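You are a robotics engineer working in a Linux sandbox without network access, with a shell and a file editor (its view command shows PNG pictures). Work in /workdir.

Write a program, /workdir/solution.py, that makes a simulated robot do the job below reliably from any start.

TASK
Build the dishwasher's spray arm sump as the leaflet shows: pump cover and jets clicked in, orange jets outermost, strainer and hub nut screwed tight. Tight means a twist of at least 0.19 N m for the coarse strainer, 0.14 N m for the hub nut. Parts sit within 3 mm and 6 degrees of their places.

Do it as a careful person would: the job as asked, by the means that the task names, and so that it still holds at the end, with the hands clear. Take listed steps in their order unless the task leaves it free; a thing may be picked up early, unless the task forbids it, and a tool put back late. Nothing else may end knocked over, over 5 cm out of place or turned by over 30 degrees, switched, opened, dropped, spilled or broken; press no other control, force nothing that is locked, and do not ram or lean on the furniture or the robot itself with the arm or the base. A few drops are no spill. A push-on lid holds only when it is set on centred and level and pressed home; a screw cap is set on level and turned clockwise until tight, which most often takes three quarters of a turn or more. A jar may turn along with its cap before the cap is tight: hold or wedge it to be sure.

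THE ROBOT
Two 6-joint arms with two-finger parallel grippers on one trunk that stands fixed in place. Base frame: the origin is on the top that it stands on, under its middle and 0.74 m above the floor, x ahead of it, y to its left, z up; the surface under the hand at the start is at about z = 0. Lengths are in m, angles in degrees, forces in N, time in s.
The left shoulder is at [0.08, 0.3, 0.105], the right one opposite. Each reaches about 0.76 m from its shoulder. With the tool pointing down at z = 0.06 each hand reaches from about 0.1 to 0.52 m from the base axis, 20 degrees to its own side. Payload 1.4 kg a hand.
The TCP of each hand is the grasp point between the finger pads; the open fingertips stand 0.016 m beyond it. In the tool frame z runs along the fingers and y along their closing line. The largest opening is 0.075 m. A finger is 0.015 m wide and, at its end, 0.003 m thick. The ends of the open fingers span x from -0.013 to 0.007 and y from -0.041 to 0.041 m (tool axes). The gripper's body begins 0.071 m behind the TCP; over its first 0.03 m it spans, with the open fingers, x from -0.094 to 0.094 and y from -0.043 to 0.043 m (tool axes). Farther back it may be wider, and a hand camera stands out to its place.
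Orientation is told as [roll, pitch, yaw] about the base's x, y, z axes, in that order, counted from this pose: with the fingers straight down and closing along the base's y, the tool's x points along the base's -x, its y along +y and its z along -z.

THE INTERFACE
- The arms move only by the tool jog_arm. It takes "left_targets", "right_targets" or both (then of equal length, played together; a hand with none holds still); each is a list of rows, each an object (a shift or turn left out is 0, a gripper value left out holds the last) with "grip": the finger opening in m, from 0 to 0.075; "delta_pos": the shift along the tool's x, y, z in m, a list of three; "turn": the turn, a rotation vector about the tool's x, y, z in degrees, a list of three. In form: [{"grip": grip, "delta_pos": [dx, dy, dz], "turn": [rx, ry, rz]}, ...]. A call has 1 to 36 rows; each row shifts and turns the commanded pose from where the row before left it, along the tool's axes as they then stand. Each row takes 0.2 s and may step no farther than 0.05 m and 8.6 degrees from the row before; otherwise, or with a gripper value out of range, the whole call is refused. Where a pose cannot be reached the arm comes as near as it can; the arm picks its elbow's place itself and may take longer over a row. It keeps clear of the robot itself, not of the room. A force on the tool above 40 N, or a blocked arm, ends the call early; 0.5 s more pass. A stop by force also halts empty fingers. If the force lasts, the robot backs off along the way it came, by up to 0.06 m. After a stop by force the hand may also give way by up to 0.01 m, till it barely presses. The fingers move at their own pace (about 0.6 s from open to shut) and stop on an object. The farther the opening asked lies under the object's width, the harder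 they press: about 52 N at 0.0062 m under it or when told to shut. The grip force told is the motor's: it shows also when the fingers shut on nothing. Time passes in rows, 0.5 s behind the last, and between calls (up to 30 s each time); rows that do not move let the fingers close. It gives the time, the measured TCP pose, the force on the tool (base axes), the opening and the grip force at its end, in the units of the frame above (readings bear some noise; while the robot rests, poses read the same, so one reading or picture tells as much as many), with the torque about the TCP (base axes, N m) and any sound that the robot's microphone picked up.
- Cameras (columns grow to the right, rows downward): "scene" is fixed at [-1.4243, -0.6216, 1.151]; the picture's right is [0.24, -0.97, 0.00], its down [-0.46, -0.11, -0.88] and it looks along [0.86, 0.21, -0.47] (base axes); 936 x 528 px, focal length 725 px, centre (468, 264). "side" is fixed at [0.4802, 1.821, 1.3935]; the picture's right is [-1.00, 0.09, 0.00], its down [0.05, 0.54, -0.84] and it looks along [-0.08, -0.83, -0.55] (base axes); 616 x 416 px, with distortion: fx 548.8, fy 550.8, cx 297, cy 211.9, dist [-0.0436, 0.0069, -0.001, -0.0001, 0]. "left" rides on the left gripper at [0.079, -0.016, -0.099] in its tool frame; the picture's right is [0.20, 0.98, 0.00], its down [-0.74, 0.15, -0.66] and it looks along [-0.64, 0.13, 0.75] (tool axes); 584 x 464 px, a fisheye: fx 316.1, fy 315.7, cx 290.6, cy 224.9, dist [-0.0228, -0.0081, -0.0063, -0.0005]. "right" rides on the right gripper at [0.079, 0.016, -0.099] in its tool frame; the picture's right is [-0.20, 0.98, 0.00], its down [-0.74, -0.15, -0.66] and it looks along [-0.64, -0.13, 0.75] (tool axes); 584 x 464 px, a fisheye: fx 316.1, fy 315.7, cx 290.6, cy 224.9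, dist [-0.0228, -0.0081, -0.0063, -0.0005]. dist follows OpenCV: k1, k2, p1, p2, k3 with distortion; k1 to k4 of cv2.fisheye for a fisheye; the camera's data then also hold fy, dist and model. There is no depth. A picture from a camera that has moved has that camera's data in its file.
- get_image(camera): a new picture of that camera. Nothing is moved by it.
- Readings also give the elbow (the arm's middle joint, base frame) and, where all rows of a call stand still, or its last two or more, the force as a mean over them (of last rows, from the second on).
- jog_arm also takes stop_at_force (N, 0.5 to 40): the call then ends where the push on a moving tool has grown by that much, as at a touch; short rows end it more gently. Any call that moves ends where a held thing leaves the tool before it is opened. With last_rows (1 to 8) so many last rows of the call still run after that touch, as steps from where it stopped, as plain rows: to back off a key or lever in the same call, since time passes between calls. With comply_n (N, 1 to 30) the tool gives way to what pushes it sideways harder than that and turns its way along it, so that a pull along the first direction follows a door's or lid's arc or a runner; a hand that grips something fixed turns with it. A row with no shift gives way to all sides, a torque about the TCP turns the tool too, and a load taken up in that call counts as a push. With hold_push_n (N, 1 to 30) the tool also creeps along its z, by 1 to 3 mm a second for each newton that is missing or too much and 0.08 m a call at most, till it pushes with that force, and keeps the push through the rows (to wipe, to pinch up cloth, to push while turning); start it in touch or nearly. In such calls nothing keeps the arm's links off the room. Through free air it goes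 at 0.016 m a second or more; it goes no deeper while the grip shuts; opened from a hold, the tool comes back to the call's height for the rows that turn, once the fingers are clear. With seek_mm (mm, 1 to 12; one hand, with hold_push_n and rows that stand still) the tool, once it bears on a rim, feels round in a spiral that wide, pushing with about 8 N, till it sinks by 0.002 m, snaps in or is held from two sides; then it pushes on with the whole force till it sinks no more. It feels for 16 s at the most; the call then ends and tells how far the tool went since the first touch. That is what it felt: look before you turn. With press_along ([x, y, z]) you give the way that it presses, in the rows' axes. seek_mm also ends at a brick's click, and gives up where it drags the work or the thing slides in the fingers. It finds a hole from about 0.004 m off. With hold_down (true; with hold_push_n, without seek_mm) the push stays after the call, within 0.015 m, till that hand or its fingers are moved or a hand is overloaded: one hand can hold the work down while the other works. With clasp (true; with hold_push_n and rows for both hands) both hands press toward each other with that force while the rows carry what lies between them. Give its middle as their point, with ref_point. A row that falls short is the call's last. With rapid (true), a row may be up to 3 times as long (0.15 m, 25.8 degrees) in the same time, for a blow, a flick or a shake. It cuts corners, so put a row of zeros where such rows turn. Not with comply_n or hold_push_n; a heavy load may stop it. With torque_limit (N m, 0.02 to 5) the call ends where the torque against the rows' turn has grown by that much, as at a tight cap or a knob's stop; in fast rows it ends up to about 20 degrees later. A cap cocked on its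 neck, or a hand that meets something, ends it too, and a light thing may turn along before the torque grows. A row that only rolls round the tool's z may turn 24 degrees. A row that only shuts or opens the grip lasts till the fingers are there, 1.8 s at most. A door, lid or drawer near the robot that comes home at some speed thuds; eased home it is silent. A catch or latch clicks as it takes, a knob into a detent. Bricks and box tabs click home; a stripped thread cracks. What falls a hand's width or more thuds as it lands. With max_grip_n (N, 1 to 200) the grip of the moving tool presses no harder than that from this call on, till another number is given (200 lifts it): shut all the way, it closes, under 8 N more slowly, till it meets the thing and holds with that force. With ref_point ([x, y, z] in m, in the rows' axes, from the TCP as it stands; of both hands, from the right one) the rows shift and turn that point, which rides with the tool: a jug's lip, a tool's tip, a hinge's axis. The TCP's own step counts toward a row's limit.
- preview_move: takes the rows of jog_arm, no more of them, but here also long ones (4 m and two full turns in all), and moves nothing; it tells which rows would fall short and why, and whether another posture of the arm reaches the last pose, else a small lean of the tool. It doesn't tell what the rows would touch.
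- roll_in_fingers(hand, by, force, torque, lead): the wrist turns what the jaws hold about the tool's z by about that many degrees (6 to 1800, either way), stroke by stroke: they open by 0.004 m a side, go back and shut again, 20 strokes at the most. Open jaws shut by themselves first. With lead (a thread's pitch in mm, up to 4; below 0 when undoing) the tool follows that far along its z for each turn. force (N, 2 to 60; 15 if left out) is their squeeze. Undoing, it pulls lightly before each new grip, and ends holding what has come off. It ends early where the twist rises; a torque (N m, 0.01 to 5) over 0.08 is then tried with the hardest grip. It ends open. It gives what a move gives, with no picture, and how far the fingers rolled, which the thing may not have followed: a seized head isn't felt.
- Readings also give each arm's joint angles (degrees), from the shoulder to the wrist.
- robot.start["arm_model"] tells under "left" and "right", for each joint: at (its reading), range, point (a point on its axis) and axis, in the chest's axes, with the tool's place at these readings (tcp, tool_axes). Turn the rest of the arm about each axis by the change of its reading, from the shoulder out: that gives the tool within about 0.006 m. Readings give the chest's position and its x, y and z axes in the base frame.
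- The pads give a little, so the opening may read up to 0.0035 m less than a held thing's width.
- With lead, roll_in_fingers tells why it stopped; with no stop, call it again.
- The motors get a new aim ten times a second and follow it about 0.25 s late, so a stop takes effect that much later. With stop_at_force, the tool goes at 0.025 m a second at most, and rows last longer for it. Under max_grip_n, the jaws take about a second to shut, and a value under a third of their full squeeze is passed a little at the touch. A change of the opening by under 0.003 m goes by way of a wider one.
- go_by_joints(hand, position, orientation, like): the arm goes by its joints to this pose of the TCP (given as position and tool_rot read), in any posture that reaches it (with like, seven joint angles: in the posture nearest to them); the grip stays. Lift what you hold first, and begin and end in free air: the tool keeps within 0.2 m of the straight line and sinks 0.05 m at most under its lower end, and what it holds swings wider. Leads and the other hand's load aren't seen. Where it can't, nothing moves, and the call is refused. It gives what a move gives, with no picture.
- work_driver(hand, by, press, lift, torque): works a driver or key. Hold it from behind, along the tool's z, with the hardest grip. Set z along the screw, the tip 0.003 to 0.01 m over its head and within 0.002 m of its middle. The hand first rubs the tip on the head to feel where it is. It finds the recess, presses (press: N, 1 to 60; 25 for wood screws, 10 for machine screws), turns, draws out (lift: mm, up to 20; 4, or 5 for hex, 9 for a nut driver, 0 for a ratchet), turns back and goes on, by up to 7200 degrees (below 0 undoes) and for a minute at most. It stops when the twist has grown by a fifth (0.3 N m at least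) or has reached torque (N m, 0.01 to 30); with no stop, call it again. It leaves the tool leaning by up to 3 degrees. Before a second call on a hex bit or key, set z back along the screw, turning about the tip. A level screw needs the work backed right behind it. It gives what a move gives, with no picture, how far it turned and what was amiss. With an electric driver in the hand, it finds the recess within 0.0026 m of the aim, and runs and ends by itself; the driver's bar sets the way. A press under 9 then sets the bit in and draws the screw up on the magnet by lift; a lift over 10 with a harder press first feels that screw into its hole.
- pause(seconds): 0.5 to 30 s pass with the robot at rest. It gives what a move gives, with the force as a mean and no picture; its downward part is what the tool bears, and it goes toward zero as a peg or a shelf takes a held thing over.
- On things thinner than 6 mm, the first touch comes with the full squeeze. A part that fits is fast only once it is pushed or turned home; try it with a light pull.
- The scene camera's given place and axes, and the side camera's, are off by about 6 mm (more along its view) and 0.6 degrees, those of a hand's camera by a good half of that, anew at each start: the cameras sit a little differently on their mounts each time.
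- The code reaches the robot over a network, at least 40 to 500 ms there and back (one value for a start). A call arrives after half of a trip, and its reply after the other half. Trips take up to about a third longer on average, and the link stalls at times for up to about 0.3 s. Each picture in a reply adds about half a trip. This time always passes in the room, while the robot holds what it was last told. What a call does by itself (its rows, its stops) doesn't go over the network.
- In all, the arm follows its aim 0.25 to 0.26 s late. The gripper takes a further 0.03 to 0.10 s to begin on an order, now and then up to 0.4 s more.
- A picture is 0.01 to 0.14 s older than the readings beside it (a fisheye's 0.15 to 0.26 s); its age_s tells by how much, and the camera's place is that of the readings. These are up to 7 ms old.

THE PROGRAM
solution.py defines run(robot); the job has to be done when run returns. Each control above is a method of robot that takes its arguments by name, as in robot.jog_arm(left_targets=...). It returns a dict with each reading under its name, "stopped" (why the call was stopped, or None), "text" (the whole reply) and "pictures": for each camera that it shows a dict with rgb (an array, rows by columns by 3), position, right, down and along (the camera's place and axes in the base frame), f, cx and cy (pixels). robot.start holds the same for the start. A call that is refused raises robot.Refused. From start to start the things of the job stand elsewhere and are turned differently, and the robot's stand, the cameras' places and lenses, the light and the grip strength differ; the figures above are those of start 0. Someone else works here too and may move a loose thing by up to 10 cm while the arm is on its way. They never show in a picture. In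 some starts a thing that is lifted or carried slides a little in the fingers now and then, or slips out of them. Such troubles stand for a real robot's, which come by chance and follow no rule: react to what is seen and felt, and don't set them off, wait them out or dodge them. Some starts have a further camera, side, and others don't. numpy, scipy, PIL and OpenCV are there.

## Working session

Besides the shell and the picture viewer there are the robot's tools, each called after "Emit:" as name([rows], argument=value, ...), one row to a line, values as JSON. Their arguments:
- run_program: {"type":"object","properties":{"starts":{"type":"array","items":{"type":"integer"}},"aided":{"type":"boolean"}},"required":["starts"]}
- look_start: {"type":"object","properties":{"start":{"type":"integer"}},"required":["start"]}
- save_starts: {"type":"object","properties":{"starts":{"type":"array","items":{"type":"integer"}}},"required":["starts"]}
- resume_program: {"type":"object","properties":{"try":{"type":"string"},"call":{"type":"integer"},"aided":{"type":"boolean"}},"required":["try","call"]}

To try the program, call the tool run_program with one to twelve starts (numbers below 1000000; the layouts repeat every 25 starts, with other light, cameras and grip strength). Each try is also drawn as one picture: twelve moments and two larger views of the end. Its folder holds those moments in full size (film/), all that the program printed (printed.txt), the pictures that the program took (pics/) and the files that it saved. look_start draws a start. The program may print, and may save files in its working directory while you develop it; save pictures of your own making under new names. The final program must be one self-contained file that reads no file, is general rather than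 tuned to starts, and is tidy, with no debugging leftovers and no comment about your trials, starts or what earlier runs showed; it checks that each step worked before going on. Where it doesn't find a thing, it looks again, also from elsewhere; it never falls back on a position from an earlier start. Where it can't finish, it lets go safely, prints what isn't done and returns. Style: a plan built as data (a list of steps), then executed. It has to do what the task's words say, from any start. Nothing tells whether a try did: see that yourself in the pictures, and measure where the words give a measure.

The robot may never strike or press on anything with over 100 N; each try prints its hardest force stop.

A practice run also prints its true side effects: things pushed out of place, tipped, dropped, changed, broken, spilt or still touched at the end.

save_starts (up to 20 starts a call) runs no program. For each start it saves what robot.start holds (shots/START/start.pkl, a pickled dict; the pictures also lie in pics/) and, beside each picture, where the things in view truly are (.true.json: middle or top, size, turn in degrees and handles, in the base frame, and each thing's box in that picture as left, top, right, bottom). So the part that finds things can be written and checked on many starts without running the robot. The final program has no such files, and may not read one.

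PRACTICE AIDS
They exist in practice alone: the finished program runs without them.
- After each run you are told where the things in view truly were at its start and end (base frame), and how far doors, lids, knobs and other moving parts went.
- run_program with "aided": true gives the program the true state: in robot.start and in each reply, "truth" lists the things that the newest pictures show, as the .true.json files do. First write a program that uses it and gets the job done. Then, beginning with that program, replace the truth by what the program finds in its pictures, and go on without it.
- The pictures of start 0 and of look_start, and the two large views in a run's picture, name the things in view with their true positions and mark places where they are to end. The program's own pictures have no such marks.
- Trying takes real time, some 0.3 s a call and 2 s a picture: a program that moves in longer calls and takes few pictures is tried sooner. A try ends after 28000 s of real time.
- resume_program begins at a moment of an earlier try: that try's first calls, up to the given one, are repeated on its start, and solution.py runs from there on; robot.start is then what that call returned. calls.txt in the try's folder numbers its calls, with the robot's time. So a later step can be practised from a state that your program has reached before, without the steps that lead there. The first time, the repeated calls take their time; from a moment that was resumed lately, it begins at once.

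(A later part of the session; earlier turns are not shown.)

```bash
cd /workdir; grep -n "^def \|^class \|^    def " solution.py | cut -c1-130
```

```text
23:def unit(v):
28:def spin(rotvec):
33:def spin_of(matrix):
38:def about(axis, degrees):
48:def frame(position=(0, 0, 0), rotation=np.eye(3)):
55:def inverse(pose):
59:def carry(pose, points):
65:def shifted(pose, by):
69:def turn_about(pivot, rotvec):
74:def angle_between(a, b):
78:def swing(a, b):
83:def heading(degrees):
87:def bearing(v):
91:def wrap(degrees, period=360):
95:def between(a, b, share):
101:def gap(a, b):
125:def join(groups):
129:class Shape:
132:    def __init__(self):
136:    def add_edge(self, point, tangent, face, other_face, paint, crease):
142:    def circle(self, radius, z, paint, at=(0, 0), faces=((0, 1), (1, 0)), crease=LIGHT):
150:    def lathe(self, profile, paint, at=(0, 0), bore=0, crease=None):
163:    def hole(self, radius, z, at=(0, 0), paint=LIGHT, crease=LIGHT, up=1):
166:    def stripe(self, radius, z, paint, side):
170:    def line(self, start, end, face, other_face, paint, crease=None, step=6):
177:    def prism(self, outline, z0, z1, paint, crease=LIGHT, step=6, foot=True):
186:    def solid(self, low, high):
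190:    def edges(self, eye):
214:    def hides(self, points, eye, margin=-0.0004):
234:    def tube(self, radius, z0, z1, at=(0, 0), bore=0):
238:    def pieces(self):
246:def rectangle(half_x, half_y, at=(0, 0)):
251:class Group:
254:    def __init__(self, members, screens=()):
258:    def pieces(self):
261:    def edges(self, eye):
269:    def hides(self, points, eye, margin=-0.0004):
292:def finger_points(points, side, opening):
296:def finger_shape(opening):
311:def filled(corners, step):
319:def gripper_pieces(opening_mm):
327:def hand_points(side, opening_mm):
341:class Lens:
344:    def __init__(self, picture):
349:    def project(self, points):
356:    def rays(self, pixels):
365:def camera_pose(picture):
370:def sample(image, pixels):
375:class View:
378:    def __init__(self, picture):
390:    def eye(self):
393:    def project(self, points):
396:    def rays(self, pixels):
399:    def beside(self, pieces):
406:    def shows(self, pixels):
411:    def stain(self, paint):
417:    def visible(self, shape, pose, others=()):
429:    def trace(self, edges, pose):
436:    def find(self, pixels, normals, paint, reach):
459:def contrast(change, paint):
469:def freedom(pivot, shift, turn, axes=np.eye(3)):
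476:def screw(twist):
485:def twist_of(motion):
490:def pixel_motion(view, points, ways):
496:def refine(views, shape, pose, ways, others=(), reaches=(6, 4, 3, 2, 1.5, 1.5), start=None):
525:def search(view, shape, pose, ways, others=(), keep=4):
552:def distinct(amounts, across, apart, count):
570:def tool_reading(reply, side):
575:class Chain:
578:    def __init__(self, model, chest):
593:    def posture(self, joints):
608:    def pose(self, joints):
611:    def solve(self, pose):
628:    def within(self, joints):
632:    def clip(self, joints):
637:    def off_wall(self, points):
641:    def off_itself(self, pose, points):
648:    def slack(self, pose):
659:class Room:
665:    def __init__(self, solids):
677:    def cells(self, points):
681:    def height(self, points):
684:    def clearance(self, poses, points):
698:class Trouble(Exception):
702:class Drift:
712:    def __init__(self, chain, joints):
718:    def effects(self, joints, play):
726:    def error(self, joints, play=None):
729:    def ways(self):
734:    def moved(self, joints):
743:    def shaken(self, by):
747:    def observe(self, error, ways):
757:class Arm:
763:    def __init__(self, robot, side):
776:    def read(self, reply):
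784:    def listen(self, reply):
789:    def note(self, read_pose):
794:    def reckon(self):
797:    def correct(self, true_pose, ways):
801:    def solve(self, goal):
808:    def points(self, opening=None):
811:    def picture(self):
821:    def find_mount(self, picture):
832:    def send(self, aims, grip=None, rest=0, **options):
856:    def lost_aim(self):
860:    def drive(self, targets, grip=None, rest=1, free=True, **options):
887:    def strained(self):
891:    def follow(self, poses, **options):
899:    def miss(self, goal, point, within):
904:    def nudge(self, goal, point, within, **options):
922:    def lean_on(self, point, force):
928:    def ease(self, keep=0):
935:    def grip(self, opening, force=200):
938:    def ladder(self, pose, top=0.3):
960:    def sweep(self, start, end, step, turn):
974:    def overhead(self, joints):
979:    def route(self, goal, room, points):
996:def straight(start, goal, step):
1013:def tub_shape():
1032:def board_shape():
1043:def behind_board_shape():
1053:def valve_shape():
1057:def impeller_shape():
1062:def cover_shape():
1067:def screen_shape():
1078:def filter_shape():
1084:def strainer_shape():
1090:def washer_shape():
1095:def spray_arm_shape():
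1107:def nut_shape():
1111:def jet_shape(paint):
1116:def cup_shape():
1121:def bottle_shape():
1131:class Pinch:
1136:    def __init__(self, centre, width, depth, yaws=ALL_ROUND, leans=ANY_LEAN, cost=0, endwise=False):
1144:    def narrow(self):
1152:class Kind:
1166:    def __post_init__(self):
1173:    def resting(self, spot, turns):
1180:class Thing:
1186:    def solid(self):
1190:    def middle(self):
1193:    def stand(self, axis, yaw):
1233:class Step:
1251:    def __str__(self):
1255:    def rise(self):
1258:    def admits(self, off):
1263:def jet_steps(kind, hole):
1293:def stains(views, paint, points, known):
1304:def patch_filter(sizes, yaw):
1314:def spots(views, kind, floor, known=()):
1329:def best_views(views, kind, pose, others, count=3):
1330:    def worth(view):
1335:def merit(match):
1339:def identify(views, kind, spot, yaw, others, perched):
1361:def find(views, kind, floor, known, others, perched=False):
1373:def find_sump(view, sump, ways, last=None):
1401:class Bench:
1404:    def __init__(self, arm, robot):
1410:    def one(self, kind):
1413:    def loose(self):
1416:    def jets(self):
1419:    def solids(self, *without):
1422:    def screens(self, *without):
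1425:    def room(self, *without):
1428:    def put(self, thing, pose):
1435:    def look(self, *unsure):
1454:    def take(self, thing, pinch, closing):
1461:    def see_hold(self, view):
1482:    def sight(self, thing, view, shift, yaw, rise=0.001):
1493:    def check_unmoved(self, view, *without):
1505:    def locate_sump(self, view):
1520:    def confirm(self, thing, views):
1530:    def missing(self):
1537:    def floor(self, top):
1544:    def find_one(self, kind, views, floor, unmasked=(), perched=False):
1552:    def find_near(self, kind, spot, views):
1556:    def find_beside_sump(self, views):
1561:    def find_in_sump(self, views):
1568:    def find_turn(self, thing, view):
1587:class Hand:
1590:    def __init__(self, arm, bench):
1596:    def rate(self, tools, pinch, room, rise=0):
1619:    def stroke(self, tools, pinch, room, pivot, degrees):
1628:    def go(self, poses, **options):
1634:    def move(self, goal, step=0.01, **options):
1637:    def check_grip(self):
1643:    def settle(self, goal, point, within):
1656:    def travel(self, goal, opening=None):
1668:    def see(self, thing, view, shift, yaw):
1672:    def grasp(self, thing, pinch, tool, rung=6):
1690:    def shut(self, thing, pinch, tool):
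1708:    def pick(self, thing, pinch, tool):
1714:    def lay(self, pose, wary=True):
1729:    def seek(self, force):
1739:    def orbit(self, pivot, degrees, step=5, sink=0):
1745:    def twist(self, pivot, degrees, torque):
1769:    def release(self):
1776:    def let_go(self):
1782:    def push(self, thing, tool, degrees):
1797:    def wind_back(self, pivot, degrees, pinch, tool):
1809:def both_ends(here, there):
1813:class Planner:
1816:    def __init__(self, hand):
1819:    def no_way(self, why):
1824:    def seats(self, step):
1829:    def rate_seats(self, step, tools, pinch, room):
1837:    def grasps(self, thing, room):
1850:    def best_grasp(self, thing, step):
1860:    def free_spots(self, room):
1873:    def best_lay(self, thing, step):
1901:    def best_stroke(self, thing, pivot, degrees):
1916:    def best_push(self, thing, degrees):
1944:class Job:
1949:    def __init__(self, robot):
1961:    def carry_out(self, step):
1981:    def prepare(self):
1991:    def look_from(self, joints):
1995:    def orient(self):
2012:    def survey(self):
2030:    def fetch(self, step):
2054:    def find_again(self, thing):
2065:    def set_in(self, step):
2156:    def to_seat(self, thing, step):
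2162:    def seen_seated(self, thing, step, depth):
2179:    def seen_on_thread(self, thing, pivot, near):
2194:    def bring(self, step):
2205:    def insert(self, step):
2214:    def click(self, step):
2227:    def screw(self, step):
2253:    def align(self, step):
2271:    def withdraw(self):
2284:def run(robot):
```

```bash
cd /workdir; cat src/n_job.py
```

```text
from m_choosing import *  # DEV


# ---------------------------------------------------------------- the job

STOWED = (35, -25, 100, 88, 0, 0)
VANTAGES = ([(facing, -5, 78, 90, 25, -85) for facing in (0, 12, -14)]
            + [(facing, 10, 62, 90, -25, 85) for facing in (35, 20)])
LOOKOUTS = ([(facing, -5, 78, 90, 25, -85) for facing in (8, 30, 52, -14, -36, -58, -80, -102)],
            [(facing, -5, 78, 90, -25, 85) for facing in (-91, -69)]
            + [(facing, 10, 62, 90, -25, 85) for facing in (-47, -25, -3, 19, 41, 63)])


class Job:
    """The right arm carries out the steps; each action is a method that raises Trouble if it fails."""

    ATTEMPTS = 8

    def __init__(self, robot):
        self.robot = robot
        self.arm, self.idle_arm = Arm(robot, "right"), Arm(robot, "left")
        body = Shape().tube(60, 0, 400).solid((-150, -850, 0), (750, WALL / MM, 400))
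        for arm in (self.arm, self.idle_arm):
            body.tube(66 if arm is self.arm else 100, 0, 145, arm.chain.base[:2] / MM)
        self.bench = Bench(self.arm, Kind("robot", body))
        self.hand = Hand(self.arm, self.bench)
        self.planner = Planner(self.hand)
        self.prepared = self.oriented = self.surveyed = False
        self.parts, self.failures = {}, 0

    def carry_out(self, step):
        """Tries a step till it has worked, looking at everything anew after each failure."""
        self.hand.daring = 0
        for self.failures in range(self.ATTEMPTS):
            say('=====', step.action, step.kind.name, self.failures)  # DEV
            try:
                if not self.prepared:
                    self.prepare()
                if not self.oriented:
                    self.orient()
                if not self.surveyed and not self.bench.held:
                    self.survey()
                getattr(self, step.action)(step)
                return True
            except Exception as trouble:
                print(f"{step}: {trouble}")
                say('TROUBLE', str(trouble), '' if isinstance(trouble, Trouble) else __import__('traceback').format_exc())  # DEV
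                self.oriented = self.surveyed = False
        return False

    # -- looking round

    def prepare(self):
        """Puts the left arm out of the way, and finds how the right hand's camera sits."""
        self.idle_arm.follow(self.idle_arm.overhead(STOWED))
        mounted = self.arm.find_mount(self.robot.start["pictures"]["right"])
        for joints in LOOKOUTS[0]:
            if not mounted:
                self.arm.follow(self.arm.overhead(joints))
                mounted = self.arm.find_mount(self.robot.get_image(camera="right")["pictures"]["right"])
        say('mount', mounted)  # DEV
        self.prepared = True

    def look_from(self, joints):
        self.hand.go(self.arm.overhead(joints))
        return self.bench.look()

    def orient(self):
        """Frees the hand from the work, takes it up and finds the sump."""
        arm, bench = self.arm, self.bench
        if bench.held and bench.held.placed:
            self.hand.let_go()
        if not bench.held and arm.opening < 0.004:
            arm.grip(0.008)
        if arm.cramped:
            self.hand.move(shifted(arm.pose, heading(arm.joints[0]) * 0.03 + Z * 0.015))
        lookouts = VANTAGES if bench.located else VANTAGES + LOOKOUTS[0] + LOOKOUTS[1]
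        if not any(bench.locate_sump(self.look_from(joints)) for joints in lookouts):
            raise Trouble("the sump is nowhere to be seen")
        for thing in bench.things:
            if thing.placed and thing.kind is SPRAY_ARM:
                bench.find_turn(thing, bench.look())
        self.oriented = True

    def survey(self):
        """Finds all loose things. If a part stays missing, it looks from elsewhere, and in the tub."""
        bench, views = self.bench, []
        doubted = bench.loose()
        bench.things = [thing for thing in bench.things if thing not in doubted]
        for lookouts in LOOKOUTS:
            views += [self.look_from(joints) for joints in lookouts]
            bench.things += [thing for thing in doubted if bench.confirm(thing, views)]
            doubted = []
            bench.find_beside_sump(views)
            if not any(kind.pinches for kind in bench.missing()):
                break
        else:
            bench.find_in_sump(views)
        self.surveyed = True

    # -- bringing a part to its seat

    def fetch(self, step):
        """Picks up a part for this step. It is set down anew first if no grasp suits its seat, if it
        lies and had better be stood up, or if it keeps failing as it is held."""
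        bench, hand, planner = self.bench, self.hand, self.planner
        for laid in range(5):
            things = [bench.held] if bench.held else [thing for thing in bench.loose() if thing.kind is step.kind]
            if not things:
                raise Trouble(f"no {step.kind.name} is to be seen")
            lying = laid < 2 and angle_between(things[0].pose[:3, 2], Z) > 60
            afresh = step.kind.stands and (lying or bench.held and self.failures > 1)
            for thing in () if afresh else things:
                grasp = planner.best_grasp(thing, step)
                if grasp:
                    if not bench.held:
                        hand.pick(thing, *grasp)
                    self.parts[step] = thing
                    return thing
            _, pose, grasp = planner.best_lay(things[0], step)
            if not bench.held:
                hand.pick(things[0], *grasp)
            hand.lay(pose)
            self.find_again(things[0])
        raise Trouble(f"the {step.kind.name} cannot be turned the right way up")

    def find_again(self, thing):
        """Sees how a part that was set down has come to rest."""
        arm, bench = self.arm, self.bench
        bench.things.remove(thing)
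        views = []
        for rung in (4, 7):
            self.hand.go(arm.ladder(arm.pose)[1:rung + 1], grip=OPEN)
            views.append(bench.look())
        if not bench.find_near(thing.kind, thing.middle, views):
            self.survey()

    def set_in(self, step):
        """Brings the held part over its seat, lowers it from gate to gate and feels it in.
        Each time it catches on a rim, the next try aims a little to another side."""
        arm, bench, hand = self.arm, self.bench, self.hand
        thing, room, hold = bench.held, bench.room(), bench.hold
        score = self.planner.rate_seats(step, inverse(hold)[None], bench.pinch, room)[:, 0]
        if step.torque:
            seats = shifted(self.planner.seats(step), Z * step.rest * MM)
            score += hand.stroke(seats @ inverse(hold), bench.pinch, room, seats[0, :3, 3], STROKE) / 20
        if score.max() < 0:
            raise Trouble(f"the {thing.kind.name} cannot be set in as it is held")
        within = (step.play * MM / 2, 0.002, 1, 0.4 if step.kind is SCREEN else 6)
        loose = [bench.one(kind) for kind in step.seat if kind is not TUB]

        def seat():
            return self.planner.seats(step)[score.argmax()]

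        def tool_at(height, aside=0):
            return shifted(seat(), Z * height * MM + aside) @ inverse(bench.hold)

        def height_now():
            return (arm.pose @ bench.hold - seat())[2, 3] / MM

        def measure():
            view = bench.look(*loose)
            seen = [bench.sight(base, view, 0.001, 3) for base in loose]
            say('  seat off', (thing.pose - seat())[:3, 3] / MM, spin_of(thing.pose @ inverse(seat())))  # DEV
            return view, all(seen)

        def lower(height, aside=0):
            if gap(bench.hold, hold)[1] > 5:
                if self.planner.rate_seats(step, inverse(bench.hold)[None], bench.pinch, room)[score.argmax()] < 0:
                    raise Trouble(f"the {thing.kind.name} has turned in the fingers")
            if height_now() > height + 14:
                hand.move(arm.ladder(tool_at(height))[:2][-1], 0.005)
            hand.settle(tool_at(height, aside), bench.hold[:3, 3], within)

        def press(force):
            arm.lean_on(seat()[:3, 3], -Z * force)
            arm.ease(0.8)
            hand.check_grip()

        def sink(aside, snaps):
            """Goes down by steps, and presses lightly where the part stays behind. Tells if it gets down."""
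            lower(step.entry + 3, aside)
            for height in (*np.arange(step.entry - 6, step.rest, -9), step.rest - 2.5):
                caught = max(height + 3.5, step.depth)
                if arm.snaps == snaps and height_now() > height + 1:
                    arm.nudge(tool_at(height, aside), bench.hold[:3, 3], within, free=False)
                    say('  probe got', height, height_now(), aside * 1000)  # DEV
                if arm.snaps == snaps and height_now() > caught:
                    press(step.touch)
                    say('  pressed', height_now())  # DEV
                    if arm.snaps == snaps and height_now() > caught:
                        return False
            return True

        def feel_in(aside):
            """Tells if the part has snapped in or, if it is not to snap, is seen to have gone in."""
            snaps = arm.snaps
            if not sink(aside, snaps) and step.push:
                hand.seek(step.push)
                say('  sought', height_now())  # DEV
            say('  down', height_now())  # DEV
            for share in (0.4, 1, 1.3, 1.5) if step.push else ():
                if arm.snaps == snaps and -9 < height_now() < step.depth + 1:
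                    press(step.push * share)
            arm.ease(0.8)
            hand.check_grip()
            if step.push:
                return arm.snaps > snaps
            measure()
            return step.admits((thing.pose - seat())[:3, 3] / MM)

        say('seat', score.max(), 'joints', arm.chain.solve(tool_at(0)))  # DEV
        ladder = arm.ladder(tool_at(step.gates[1]))
        hand.travel(ladder[min(len(ladder) - 1, round((step.gates[0] - step.gates[1]) / 10))])
        view, seen = measure()
        bench.check_unmoved(view)
        if not seen and step.push:
            raise Trouble("the place for the part is not where it was")
        for gate in step.gates[1:]:
            for _ in range(3):
                lower(gate)
                measure()
                if np.abs(arm.miss(tool_at(gate), bench.hold[:3, 3], within)).max() < 2:
                    break
        for attempt in range(3 if step.push else 6):
            thing.placed = feel_in(heading(137.5 * attempt + 60 * self.failures) * np.sqrt(attempt) * MM)
            if thing.placed:
                return
            hand.move(shifted(arm.pose, Z * (step.gates[-1] + 3 - height_now()) * MM), 0.003, free=False)
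            measure()
            lower(step.gates[-1])
            measure()
        raise Trouble(f"the {thing.kind.name} does not go in")

    def to_seat(self, thing, step):
        """Takes a part to sit in its place, turned as it is."""
        seats = self.planner.seats(step)
        turn = seats[0, :3, :3] if step.kind is SCREEN else about(2, bearing(thing.pose[:3, 0]))
        self.bench.put(thing, frame(seats[0, :3, 3], turn))

    def seen_seated(self, thing, step, depth):
        """Tells if a part is seen to sit in its place, from here or from farther off. None if unseen."""
        arm, bench, seated = self.arm, self.bench, None
        for attempt in range(4):
            if attempt:
                self.hand.go(arm.ladder(arm.pose)[:5] if attempt == 1 else arm.overhead(VANTAGES[attempt - 2]))
            self.to_seat(thing, step)
            seat = thing.pose
            if bench.sight(thing, bench.look(thing), 0.0015, 2, 0.002):
                off = (thing.pose - seat)[:3, 3] / MM
                say('  SEATED', off)  # DEV
                seated = np.hypot(*off[:2]) < 4 and off[2] < depth
                if seated:
                    return True
                if bench.match.support > 0.6 and bench.match.count > 100 and attempt:
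                    return False
        return seated

    def seen_on_thread(self, thing, pivot, near):
        """Sees how a part stands on its thread, from here if the hand is near, and else from above."""
        bench = self.bench
        for joints in [None] * near + VANTAGES:
            thing.stand(pivot, bearing(thing.pose[:3, 0]))
            view = self.look_from(joints) if joints else bench.look(thing)
            if joints and thing.kind.period:
                bench.find_turn(thing, view)
            if bench.sight(thing, view, 0.001, 8, 0.002):
                thing.stand(pivot, bearing(thing.pose[:3, 0]))
                return True
        return False

    # -- the actions

    def bring(self, step):
        """Fetches a part and sets it in, unless it has got there in an earlier try. Returns it."""
        seat = self.planner.seats(step)[0]
        for thing in self.bench.loose() if self.failures and not step.push else ():
            if thing.kind is step.kind and step.admits((thing.pose - seat)[:3, 3] / MM):
                thing.placed, self.parts[step] = angle_between(thing.pose[:3, 2], Z) < 6, thing
        if step not in self.parts or not self.parts[step].placed:
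            self.fetch(step)
            self.set_in(step)
        return self.parts[step]

    def insert(self, step):
        """Sets a part in, lets go of it and sees that it has gone down into its place."""
        thing = self.bring(step)
        if self.bench.held:
            self.hand.let_go()
        if not self.seen_seated(thing, step, step.depth + 0.5):
            thing.placed = False
            raise Trouble(f"the {thing.kind.name} does not sit in its place")

    def click(self, step):
        """Presses a part in till it is heard to snap, and lets go without its popping out."""
        thing = self.bring(step)
        snaps = self.arm.snaps
        try:
            if self.bench.held:
                self.hand.let_go()
        finally:
            thing.placed = self.arm.snaps >= snaps
            self.to_seat(thing, step)
        if not thing.placed:
            raise Trouble(f"the {thing.kind.name} has popped out again")

    def screw(self, step):
        """Sets a part on its thread and turns it, stroke by stroke, till it is tight."""
        arm, bench, hand = self.arm, self.bench, self.hand
        thing, grasp, turned = self.bring(step), None, 0
        while turned > -3600:
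            pivot = self.planner.seats(step)[0, :3, 3]
            if not bench.held:
                thing.placed = self.seen_on_thread(thing, pivot, near=bool(turned))
                if not thing.placed:
                    raise Trouble(f"the {thing.kind.name} is not seen on its thread")
                degrees, grasp = self.planner.best_stroke(thing, pivot, STROKE)
                hand.grasp(thing, *grasp, 0)
            elif not grasp:
                degrees = -hand.stroke(arm.pose[None], bench.pinch, bench.room(), pivot, STROKE)[0]
            if hand.twist(pivot, degrees, step.torque):
                hand.let_go()
                if self.seen_seated(thing, step, 4) is False:
                    raise Trouble(f"the {thing.kind.name} is tight, but does not sit in its place")
                return
            turned += min(degrees, -30)
            if grasp and not thing.kind.period:
                hand.wind_back(pivot, degrees, *grasp)
            else:
                hand.let_go()
            say('  AFTER', turned, thing.middle * 1000)  # DEV
        raise Trouble(f"the {thing.kind.name} does not come tight")

    def align(self, step):
        """Pushes the spray arm round till it lies in line, within so many degrees of play.
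        What one push has fallen short by is added to the next."""
        bench = self.bench
        thing, degrees, extra = bench.one(step.kind), 0, 0
        for attempt in range(8):
            self.to_seat(thing, step)
            if not any(bench.find_turn(thing, self.look_from(joints)) for joints in VANTAGES):
                raise Trouble(f"the {thing.kind.name} is not to be seen")
            off = wrap(bearing(self.planner.seats(step)[0, :3, 0]) - bearing(thing.pose[:3, 0]), 180)
            say('  align', off)  # DEV
            if abs(off) < step.play + attempt / 3:
                return
            extra = extra + off if off * degrees > 0 and abs(extra + off) < 4 else 0
            tool, degrees = self.planner.best_push(thing, off + extra)
            self.hand.push(thing, tool, degrees)
            bench.put(thing, turn_about(thing.middle, Z * degrees) @ thing.pose)
        raise Trouble(f"the {thing.kind.name} does not stay in line")

    def withdraw(self):
        """Puts back whatever is still held, and takes the hand up and away."""
        bench, hand = self.bench, self.hand
        try:
            if bench.held and bench.held.placed:
                hand.let_go()
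            elif bench.held:
                hand.lay(hand.grasped, wary=False)
            hand.go(self.arm.overhead(LOOKOUTS[0][4]))
        except (Trouble, self.robot.Refused) as trouble:
            print(f"While withdrawing: {trouble}")


def run(robot):
    job = Job(robot)
    for index, step in enumerate(PLAN):
        if not job.carry_out(step):
            print("Not done:", "; ".join(map(str, PLAN[index:])))
            break
    else:
        print("The sump is built.")
    job.withdraw()
```

```bash
cd /workdir; cat src/l_hand.py src/m_choosing.py
```

```text
from k_bench import *  # DEV


# ---------------------------------------------------------------- handling parts

BACK = frame(-Z * 0.03)
STROKE, RUN_UP, WRIST_FRICTION = -180, 4, 0.13


class Hand:
    """Rates grasps, and picks up, carries, pushes, turns and lets go of parts."""

    def __init__(self, arm, bench):
        self.arm, self.bench = arm, bench
        self.grasped, self.misses, self.daring = None, [], 0

    # -- what the hand can do

    def rate(self, tools, pinch, room, rise=0):
        """How well the hand fits at each of these poses; minus infinity where it does not."""
        _, first, copies = np.unique(np.rint(tools.reshape(-1, 16) * 1e4).astype(int), axis=0,
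                                     return_index=True, return_inverse=True)
        poses = tools.reshape(-1, 4, 4)[first]
        slack = np.min([self.arm.chain.slack(each)
                        for each in (poses, poses @ BACK, shifted(poses, Z * rise))], axis=0)
        fits = (slack > pinch.slack - self.daring) & (poses[:, 2, 2] < -0.3)
        poses, opened, shut = poses[fits], self.arm.points(pinch.opening), self.arm.points(pinch.width)
        ends = [points[points[:, 2] > TIP - 0.012] for points in (opened, shut)]
        tips = room.clearance(poses, np.vstack(ends))
        body = np.minimum(room.clearance(poses, opened[opened[:, 2] <= TIP - 0.012]),
                          room.clearance(poses @ BACK, opened))
        ease = np.minimum(body, 13) + np.minimum(tips, 6) + np.interp(slack[fits], (0, SLACK, 14), (-16, 2.5, 7))
        upright = -poses[:, 2, 2] - np.abs(poses[:, 2, 1])
        score = np.full(len(fits), -np.inf)
        for miss in self.misses:
            near = np.linalg.norm(poses[:, :3, 3] - miss[:3, 3], axis=1) < 0.025
            ease -= 20 * (near & ((poses[:, :3, :3] * miss[:3, :3]).sum((1, 2)) > 2.8))
        clear = (tips >= 0) & (body >= max(2 - self.daring / 2, 0))
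        score[fits] = np.where(clear, np.maximum(20 + ease + 12 * upright, 1), -np.inf)
        return score[copies.ravel()].reshape(tools.shape[:-2])

    def stroke(self, tools, pinch, room, pivot, degrees):
        """By how many of so many degrees the hand can turn about an upright axis from each pose."""
        count = int(np.ceil(abs(degrees) / 15))
        turns = np.array([turn_about(pivot, Z * angle) for angle in np.linspace(0, degrees, count + 1)[1:]])
        fits = np.isfinite(self.rate(turns[:, None] @ tools, pinch, room))
        return np.cumprod(fits, axis=0).sum(0) * abs(degrees) / count

    # -- moving

    def go(self, poses, **options):
        done = self.arm.follow(poses, **options)
        self.check_grip()
        if not done:
            raise Trouble("the arm was stopped: " + (self.arm.reply["stopped"] or "it would meet itself"))

    def move(self, goal, step=0.01, **options):
        self.go(straight(self.arm.pose, goal, step), **options)

    def check_grip(self):
        bench, thing = self.bench, self.bench.held
        if thing and self.arm.opening < bench.pinch.width - 0.006:
            bench.held = None
            raise Trouble(f"the {thing.kind.name} has left the fingers")

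    def settle(self, goal, point, within):
        """Creeps to a goal near by, till the readings put a point of the hand there, or nearly."""
        for attempt in range(8):
            miss = self.arm.miss(goal, point, within)
            say('  miss', miss * np.repeat(within, (2, 1, 2, 1)) * [1000, 1000, 1000, 1, 1, 1], 'way', self.arm.way, 'fr', self.arm.friction * 10)  # DEV
            if np.abs(miss).max() < 1.15 ** attempt:
                return True
            self.arm.nudge(goal, point, within)
            self.check_grip()
            if self.arm.strained():
                self.arm.ease()
                return False
        return False

    def travel(self, goal, opening=None):
        arm, bench = self.arm, self.bench
        points = arm.points(opening)
        if bench.held:
            points = np.vstack([points, carry(bench.hold, np.vstack(bench.held.kind.pieces))])
        path = arm.route(goal, bench.room(), points)
        if path is None:
            raise Trouble("there is no clear way for the hand")
        self.go(path, grip=opening)

    # -- handling

    def see(self, thing, view, shift, yaw):
        if not self.bench.sight(thing, view, shift, yaw):
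            raise Trouble(f"the {thing.kind.name} is not where it was")

    def grasp(self, thing, pinch, tool, rung=6):
        """Goes to a part, looks where it is by now, and shuts the jaws on it.
        A grasp that fails is shunned afterwards."""
        arm, bench = self.arm, self.bench
        say('grasp', thing.kind.name, 'width', pinch.width * 1000, 'tool z', (thing.pose @ tool)[:3, 2] * 100, 'joints', arm.chain.solve(thing.pose @ tool))  # DEV
        self.misses.append(thing.pose @ tool)
        ladder = arm.ladder(thing.pose @ tool @ BACK)
        self.travel(ladder[min(len(ladder) - 1, rung)], pinch.opening)
        view = bench.look(thing)
        bench.check_unmoved(view, thing)
        self.see(thing, view, 0.004, 4)
        if rung:
            self.move(thing.pose @ tool @ frame(-Z * 0.022), 0.015)
            self.see(thing, bench.look(thing), 0.002, 2)
        self.settle(thing.pose @ tool @ frame(-Z * 0.018), Z * TIP, (0.002, 0.006, 3, 4))
        self.move(thing.pose @ tool @ frame(-Z * 0.004), 0.005)
        self.shut(thing, pinch, tool)
        self.misses.pop()

    def shut(self, thing, pinch, tool):
        """Brings the fingers round a part and shuts them."""
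        arm, bench = self.arm, self.bench
        for _ in range(2):
            bench.sight(thing, bench.look(thing), 0.001, 1, 0.0005)
            if self.settle(thing.pose @ tool, Z * TIP, (0.0015, 0.0012, 2, 3)):
                break
            self.move(arm.pose @ frame(-Z * 0.008), 0.004, free=False)
            self.settle(thing.pose @ tool @ frame(-Z * 0.01), Z * TIP, (0.0015, 0.003, 2, 3))
        else:
            raise Trouble(f"the fingers do not get round the {thing.kind.name}")
        arm.grip(0, thing.kind.squeeze)
        if not -0.005 < arm.opening - pinch.width < 0.003:
            arm.grip(pinch.opening)
            raise Trouble(f"the jaws have not shut on the {thing.kind.name}")
        self.grasped = thing.pose
        bench.take(thing, pinch, tool[:3, 1])

    def pick(self, thing, pinch, tool):
        self.grasp(thing, pinch, tool)
        thing.placed = False
        self.move(shifted(self.arm.pose, Z * 0.015), 0.006, free=False)
        self.bench.look()

    def lay(self, pose, wary=True):
        """Sets the held part down on the table or the board. A way that fails is shunned afterwards."""
        arm, bench = self.arm, self.bench
        self.misses.append(pose @ inverse(bench.hold))
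        self.travel(shifted(pose, Z * 0.03) @ inverse(bench.hold))
        if wary:
            bench.check_unmoved(bench.look())
        self.move(shifted(pose, Z * 0.008) @ inverse(bench.hold), 0.006)
        bench.look()
        for height in (0.004, -0.001):
            arm.nudge(shifted(pose, Z * height) @ inverse(bench.hold), bench.hold[:3, 3], (0.004, 0.001, 2, 6),
                      free=height > 0)
        self.let_go()
        self.misses.pop()

    def seek(self, force):
        """Feels round for the hole under the held part, and presses the part into it."""
        arm = self.arm
        down = -arm.pose[2, :3]
        if arm.send([], rest=10, hold_push_n=force, press_along=down.tolist(), seek_mm=3):
            arm.lost_aim()
            if arm.follow(straight(arm.pose, shifted(arm.pose, -Z * 0.005), 0.002), free=False, stop_at_force=1):
                arm.aim = arm.solve(shifted(arm.pose, -Z * 0.012))
        self.check_grip()

    def orbit(self, pivot, degrees, step=5, sink=0):
        """The poses of the hand as it turns about an upright axis."""
        start = shifted(self.arm.pose, -Z * sink)
        return [turn_about(pivot, Z * angle) @ start
                for angle in np.linspace(0, degrees, int(abs(degrees) / step) + 2)]

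    def twist(self, pivot, degrees, torque):
        """Screws the held part on by up to so many degrees. Tells if it has come tight.

        The hand turns fast while the thread runs free, and else creeps. The part is tight when the
        twist beyond the wrist's friction is well over the torque, or stays over it as the hand goes on.
        """
        arm, path = self.arm, self.orbit(pivot, degrees, 2, 0.003)
        done = straining = 0
        while done < len(path) - 1:
            ahead = 2 if straining == 0 else 1
            self.go(path[done + 1:done + ahead + 1], free=False, rest=2)
            done += ahead
            twist = arm.torque[2] - WRIST_FRICTION
            say('   TW cmd', bearing(path[min(done, len(path) - 1)][:3, 1]), 'got', bearing(arm.pose[:3, 1]), 'Tz', float(arm.torque[2]), 'w', arm.opening * 1000)  # DEV
            straining = straining + 1 if twist > 0.8 * torque else 0
            if twist > 2.2 * torque or (straining > 20 and twist > 1.3 * torque):
                return True
            if not straining and done < len(path) - 1:
                if arm.follow(path[:done:-2][::-1], free=False, torque_limit=0.2):
                    done = len(path)
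                else:
                    done = int(np.argmin([gap(arm.pose, pose)[1] for pose in path]))
                self.check_grip()
                say('  TW stroke', degrees, 'Tz', float(arm.torque[2]), 'left', gap(arm.pose, path[-1])[1], 'z', (arm.pose @ self.bench.hold)[2, 3] * 1000)  # DEV
        return False

    def release(self):
        arm, bench = self.arm, self.bench
        bench.held.pose, bench.held = arm.pose @ bench.hold, None
        arm.drift.shaken(0.001)
        arm.ease(0.8)
        arm.grip(bench.pinch.opening)

    def let_go(self):
        """Opens the jaws and draws them back, as far as the joints allow."""
        self.release()
        start, *path = self.arm.pose, *straight(self.arm.pose, self.arm.pose @ BACK, 0.008)
        self.go([start] + [pose for pose in path if self.arm.chain.within(self.arm.solve(pose)) > 0])

    def push(self, thing, tool, degrees):
        """Swings a thing round its upright axis, by a touch of the fingertips from the side."""
        arm, bench, run_up = self.arm, self.bench, RUN_UP * np.sign(degrees)

        def tool_at(angle):
            return turn_about(thing.middle, Z * angle) @ thing.pose @ tool

        self.travel(arm.ladder(tool_at(-run_up))[:3][-1], POKE.opening)
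        bench.sight(thing, bench.look(), 0.001, 1)
        self.move(tool_at(-run_up), 0.005)
        self.settle(tool_at(-run_up), Z * TIP, (0.002, 0.002, 3, 4))
        self.go([tool_at(angle) for angle in np.linspace(-run_up, degrees, int(abs(degrees) / 2) + 5)[1:]])
        self.settle(tool_at(degrees), Z * TIP, (0.002, 0.003, 3, 4))
        self.move(tool_at(degrees - run_up), 0.004)

    def wind_back(self, pivot, degrees, pinch, tool):
        """Takes a fresh hold of a round part, so many degrees back from where the hand has turned it."""
        thing = self.bench.held
        self.release()
        thing.stand(pivot, bearing(self.grasped[:3, 0]))
        end = thing.pose @ tool
        self.go([turn_about(pivot, Z * angle) @ end for angle in np.linspace(degrees, 0, int(abs(degrees) / 7) + 2)])
        self.shut(thing, pinch, tool)
from l_hand import *  # DEV


# ---------------------------------------------------------------- choosing grasps

def both_ends(here, there):
    return np.minimum(here, there) + (here + there) / 4


class Planner:
    """Chooses how to hold a part, so that it can be taken from where it lies to where it goes."""

    def __init__(self, hand):
        self.hand, self.bench = hand, hand.bench

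    def no_way(self, why):
        """The trouble to raise. At the next try, the arm may come nearer to its limits."""
        self.hand.daring = min(self.hand.daring + 2, SLACK + 1)
        return Trouble(why)

    def seats(self, step):
        turns = about(2, np.array(step.yaws))
        seats = [self.bench.one(kind).pose @ frame(np.array(at) * MM, turns) for kind, at in step.seat.items()]
        return frame(np.mean(seats, axis=0)[:, :3, 3], seats[0][:, :3, :3])

    def rate_seats(self, step, tools, pinch, room):
        """For each yaw of the seat and each of these grasps, how well the part can be set in."""
        seats = self.seats(step)
        free = room.clearance(shifted(seats, Z * step.gates[0] * MM), np.vstack(step.kind.pieces)) >= 9
        score = np.full((len(seats), len(tools)), -np.inf)
        score[free] = self.hand.rate(shifted(seats[free], Z * step.rest * MM)[:, None] @ tools, pinch, room, step.rise)
        return score

    def grasps(self, thing, room):
        """For each of its pinches, the grasps by which a part can be picked up, with their ratings."""
        if thing is self.bench.held:
            yield self.bench.pinch, inverse(self.bench.hold)[None], np.array([60])
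            return
        for wide in thing.kind.pinches:
            for pinch in (wide, wide.narrow()):
                here = self.hand.rate(thing.pose @ pinch.tools, pinch, room, 0.015)
                if (here > 0).any():
                    yield pinch, pinch.tools[here > 0], np.maximum(here[here > 0] - pinch.cost, 1)
                if (here > 0).mean() > 0.05:
                    break

    def best_grasp(self, thing, step):
        """The pinch and the hand's pose on the part that suit both ends of its way, or None."""
        room, options = self.bench.room(thing), []
        for pinch, tools, here in self.grasps(thing, room):
            there = self.rate_seats(step, tools, pinch, room).max(0)
            score = both_ends(here, there)
            options.append((score.max(), pinch, tools[score.argmax()]))
            say('  option', pinch.width * 1000, len(tools), (there > 0).sum(), here[score.argmax()], there[score.argmax()])  # DEV
        score, *grasp = max(options, key=lambda option: option[0], default=(0,))
        return grasp if score > 0 else None

    def free_spots(self, room):
        """A few level places within easy reach that lie far from all things and from each other."""
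        heights = room.height(GRID)
        away = GRID - self.hand.arm.chain.base
        level = (cv2.dilate(heights, None) == cv2.erode(heights, None)) & (heights < (BOARD + 1) * MM)
        space = cv2.distanceTransform(level.astype(np.uint8), cv2.DIST_L2, 5) * CELL
        space *= (np.abs(np.linalg.norm(away, axis=-1) - 0.32) < 0.12) & (np.abs(bearing(away) - 10) < 60)
        for _ in range(4):
            cell = np.unravel_index(space.argmax(), space.shape)
            if space[cell] > 0.035:
                yield GRID[cell] + Z * heights[cell]
            space[np.linalg.norm(GRID - GRID[cell], axis=-1) < 0.09] = 0

    def best_lay(self, thing, step):
        """How to set a part down anew: whether it can then be taken to its seat, the pose to set
        it down in, and the grasp for that."""
        kind, room, options = thing.kind, self.bench.room(thing), []
        grasps, toward = list(self.grasps(thing, room)), about(2, np.array(ALL_ROUND))
        onward = [(pinch, pinch.tools[pinch.yaw % 180 == 0]) for pinch in kind.pinches if pinch.all_round]
        onward = [(pinch, tools[self.rate_seats(step, tools, pinch, room).max(0) > 0]) for pinch, tools in onward]
        for spot, tilt in product(self.free_spots(room), {sign * lay for lay in kind.lays for sign in (-1, 1)}):
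            stands = kind.stands and abs(tilt) < 60
            settled = 0 if stands else np.sign(tilt) * min(kind.tilts, key=lambda rest: abs(rest - 90))
            lying = kind.resting(spot, toward @ about(1, settled))
            helps = np.full(len(lying), stands)
            for pinch, tools in () if stands else onward:
                helps |= (self.hand.rate(lying[:, None] @ tools, pinch, room, 0.015) > 35).any(1)
            worth = 100 * helps + 60 * stands - 0.4 * abs(tilt - settled) - 0.1 * abs(settled)
            for pinch, tools, here in grasps:
                square = about(2, 90 - bearing(tools[:, :3, 0 if pinch.endwise else 1]))
                poses = kind.resting(spot, (toward @ about(1, tilt))[:, None] @ square)
                clear = room.clearance(shifted(poses[:, 0], Z * 0.008), np.vstack(kind.pieces)) >= 9
                score = both_ends(here, self.hand.rate(poses @ tools, pinch, room, 0.015))
                score = np.where(clear[:, None], score + worth[:, None], -np.inf)
                turn, grasp = np.unravel_index(score.argmax(), score.shape)
                options.append((score.max(), helps[turn], poses[turn, grasp], (pinch, tools[grasp])))
        score, *lay = max(options, key=lambda option: option[0], default=(0,))
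        if score <= 0:
            raise self.no_way(f"the {kind.name} cannot be taken hold of where it lies")
        say('  lay', score, lay[0], carry(lay[1], kind.middle) * 1000, 'axis', lay[1][:3, 2] * 100)  # DEV
        return lay

    def best_stroke(self, thing, pivot, degrees):
        """The grasp from which a seated part can be turned by the most of so many degrees."""
        room, options = self.bench.room(thing), []
        for pinch in thing.kind.pinches[:2]:
            score = self.hand.rate(thing.pose @ pinch.tools, pinch, room)
            tools, score = pinch.tools[score > 0], score[score > 0]
            if len(tools):
                reach = self.hand.stroke(thing.pose @ tools, pinch, room, pivot, degrees)
                best = (reach + score).argmax()
                options.append((reach[best] + score[best], reach[best], pinch, tools[best]))
        _, reach, *grasp = max(options, key=lambda option: option[0], default=(0, 0))
        if not reach:
            raise self.no_way(f"the hand has no room to turn the {thing.kind.name}")
        return reach * np.sign(degrees), grasp

    def best_push(self, thing, degrees):
        """Where the fingertips touch the spray arm's side, to swing it by the most of so many degrees."""
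        hand, pivot, sense = self.hand, thing.middle, np.sign(degrees)
        points = carry(POKE.tools, hand.arm.points(POKE.opening))
        beside = np.where(points[..., 2] < thing.kind.height, sense * points[..., 1], -1).max(1)
        tools = shifted(POKE.tools, -Y * sense * (beside[:, None] + ARM_SIDE * MM))
        tools = np.vstack([tools, turn_about(np.zeros(3), Z * 180) @ tools])
        starts = turn_about(pivot, -Z * sense * RUN_UP) @ thing.pose @ tools
        score = hand.rate(starts, POKE, self.bench.room(), 0.02)
        tools, score = tools[score > 0], score[score > 0]
        if len(tools):
            reach = hand.stroke(thing.pose @ tools, POKE, self.bench.room(thing, *self.bench.jets()), pivot, degrees)
            best = np.argmax((reach + score) * (reach > 0))
            if reach[best]:
                return tools[best], reach[best] * sense
        raise self.no_way(f"the hand has no room to push the {thing.kind.name}")
```

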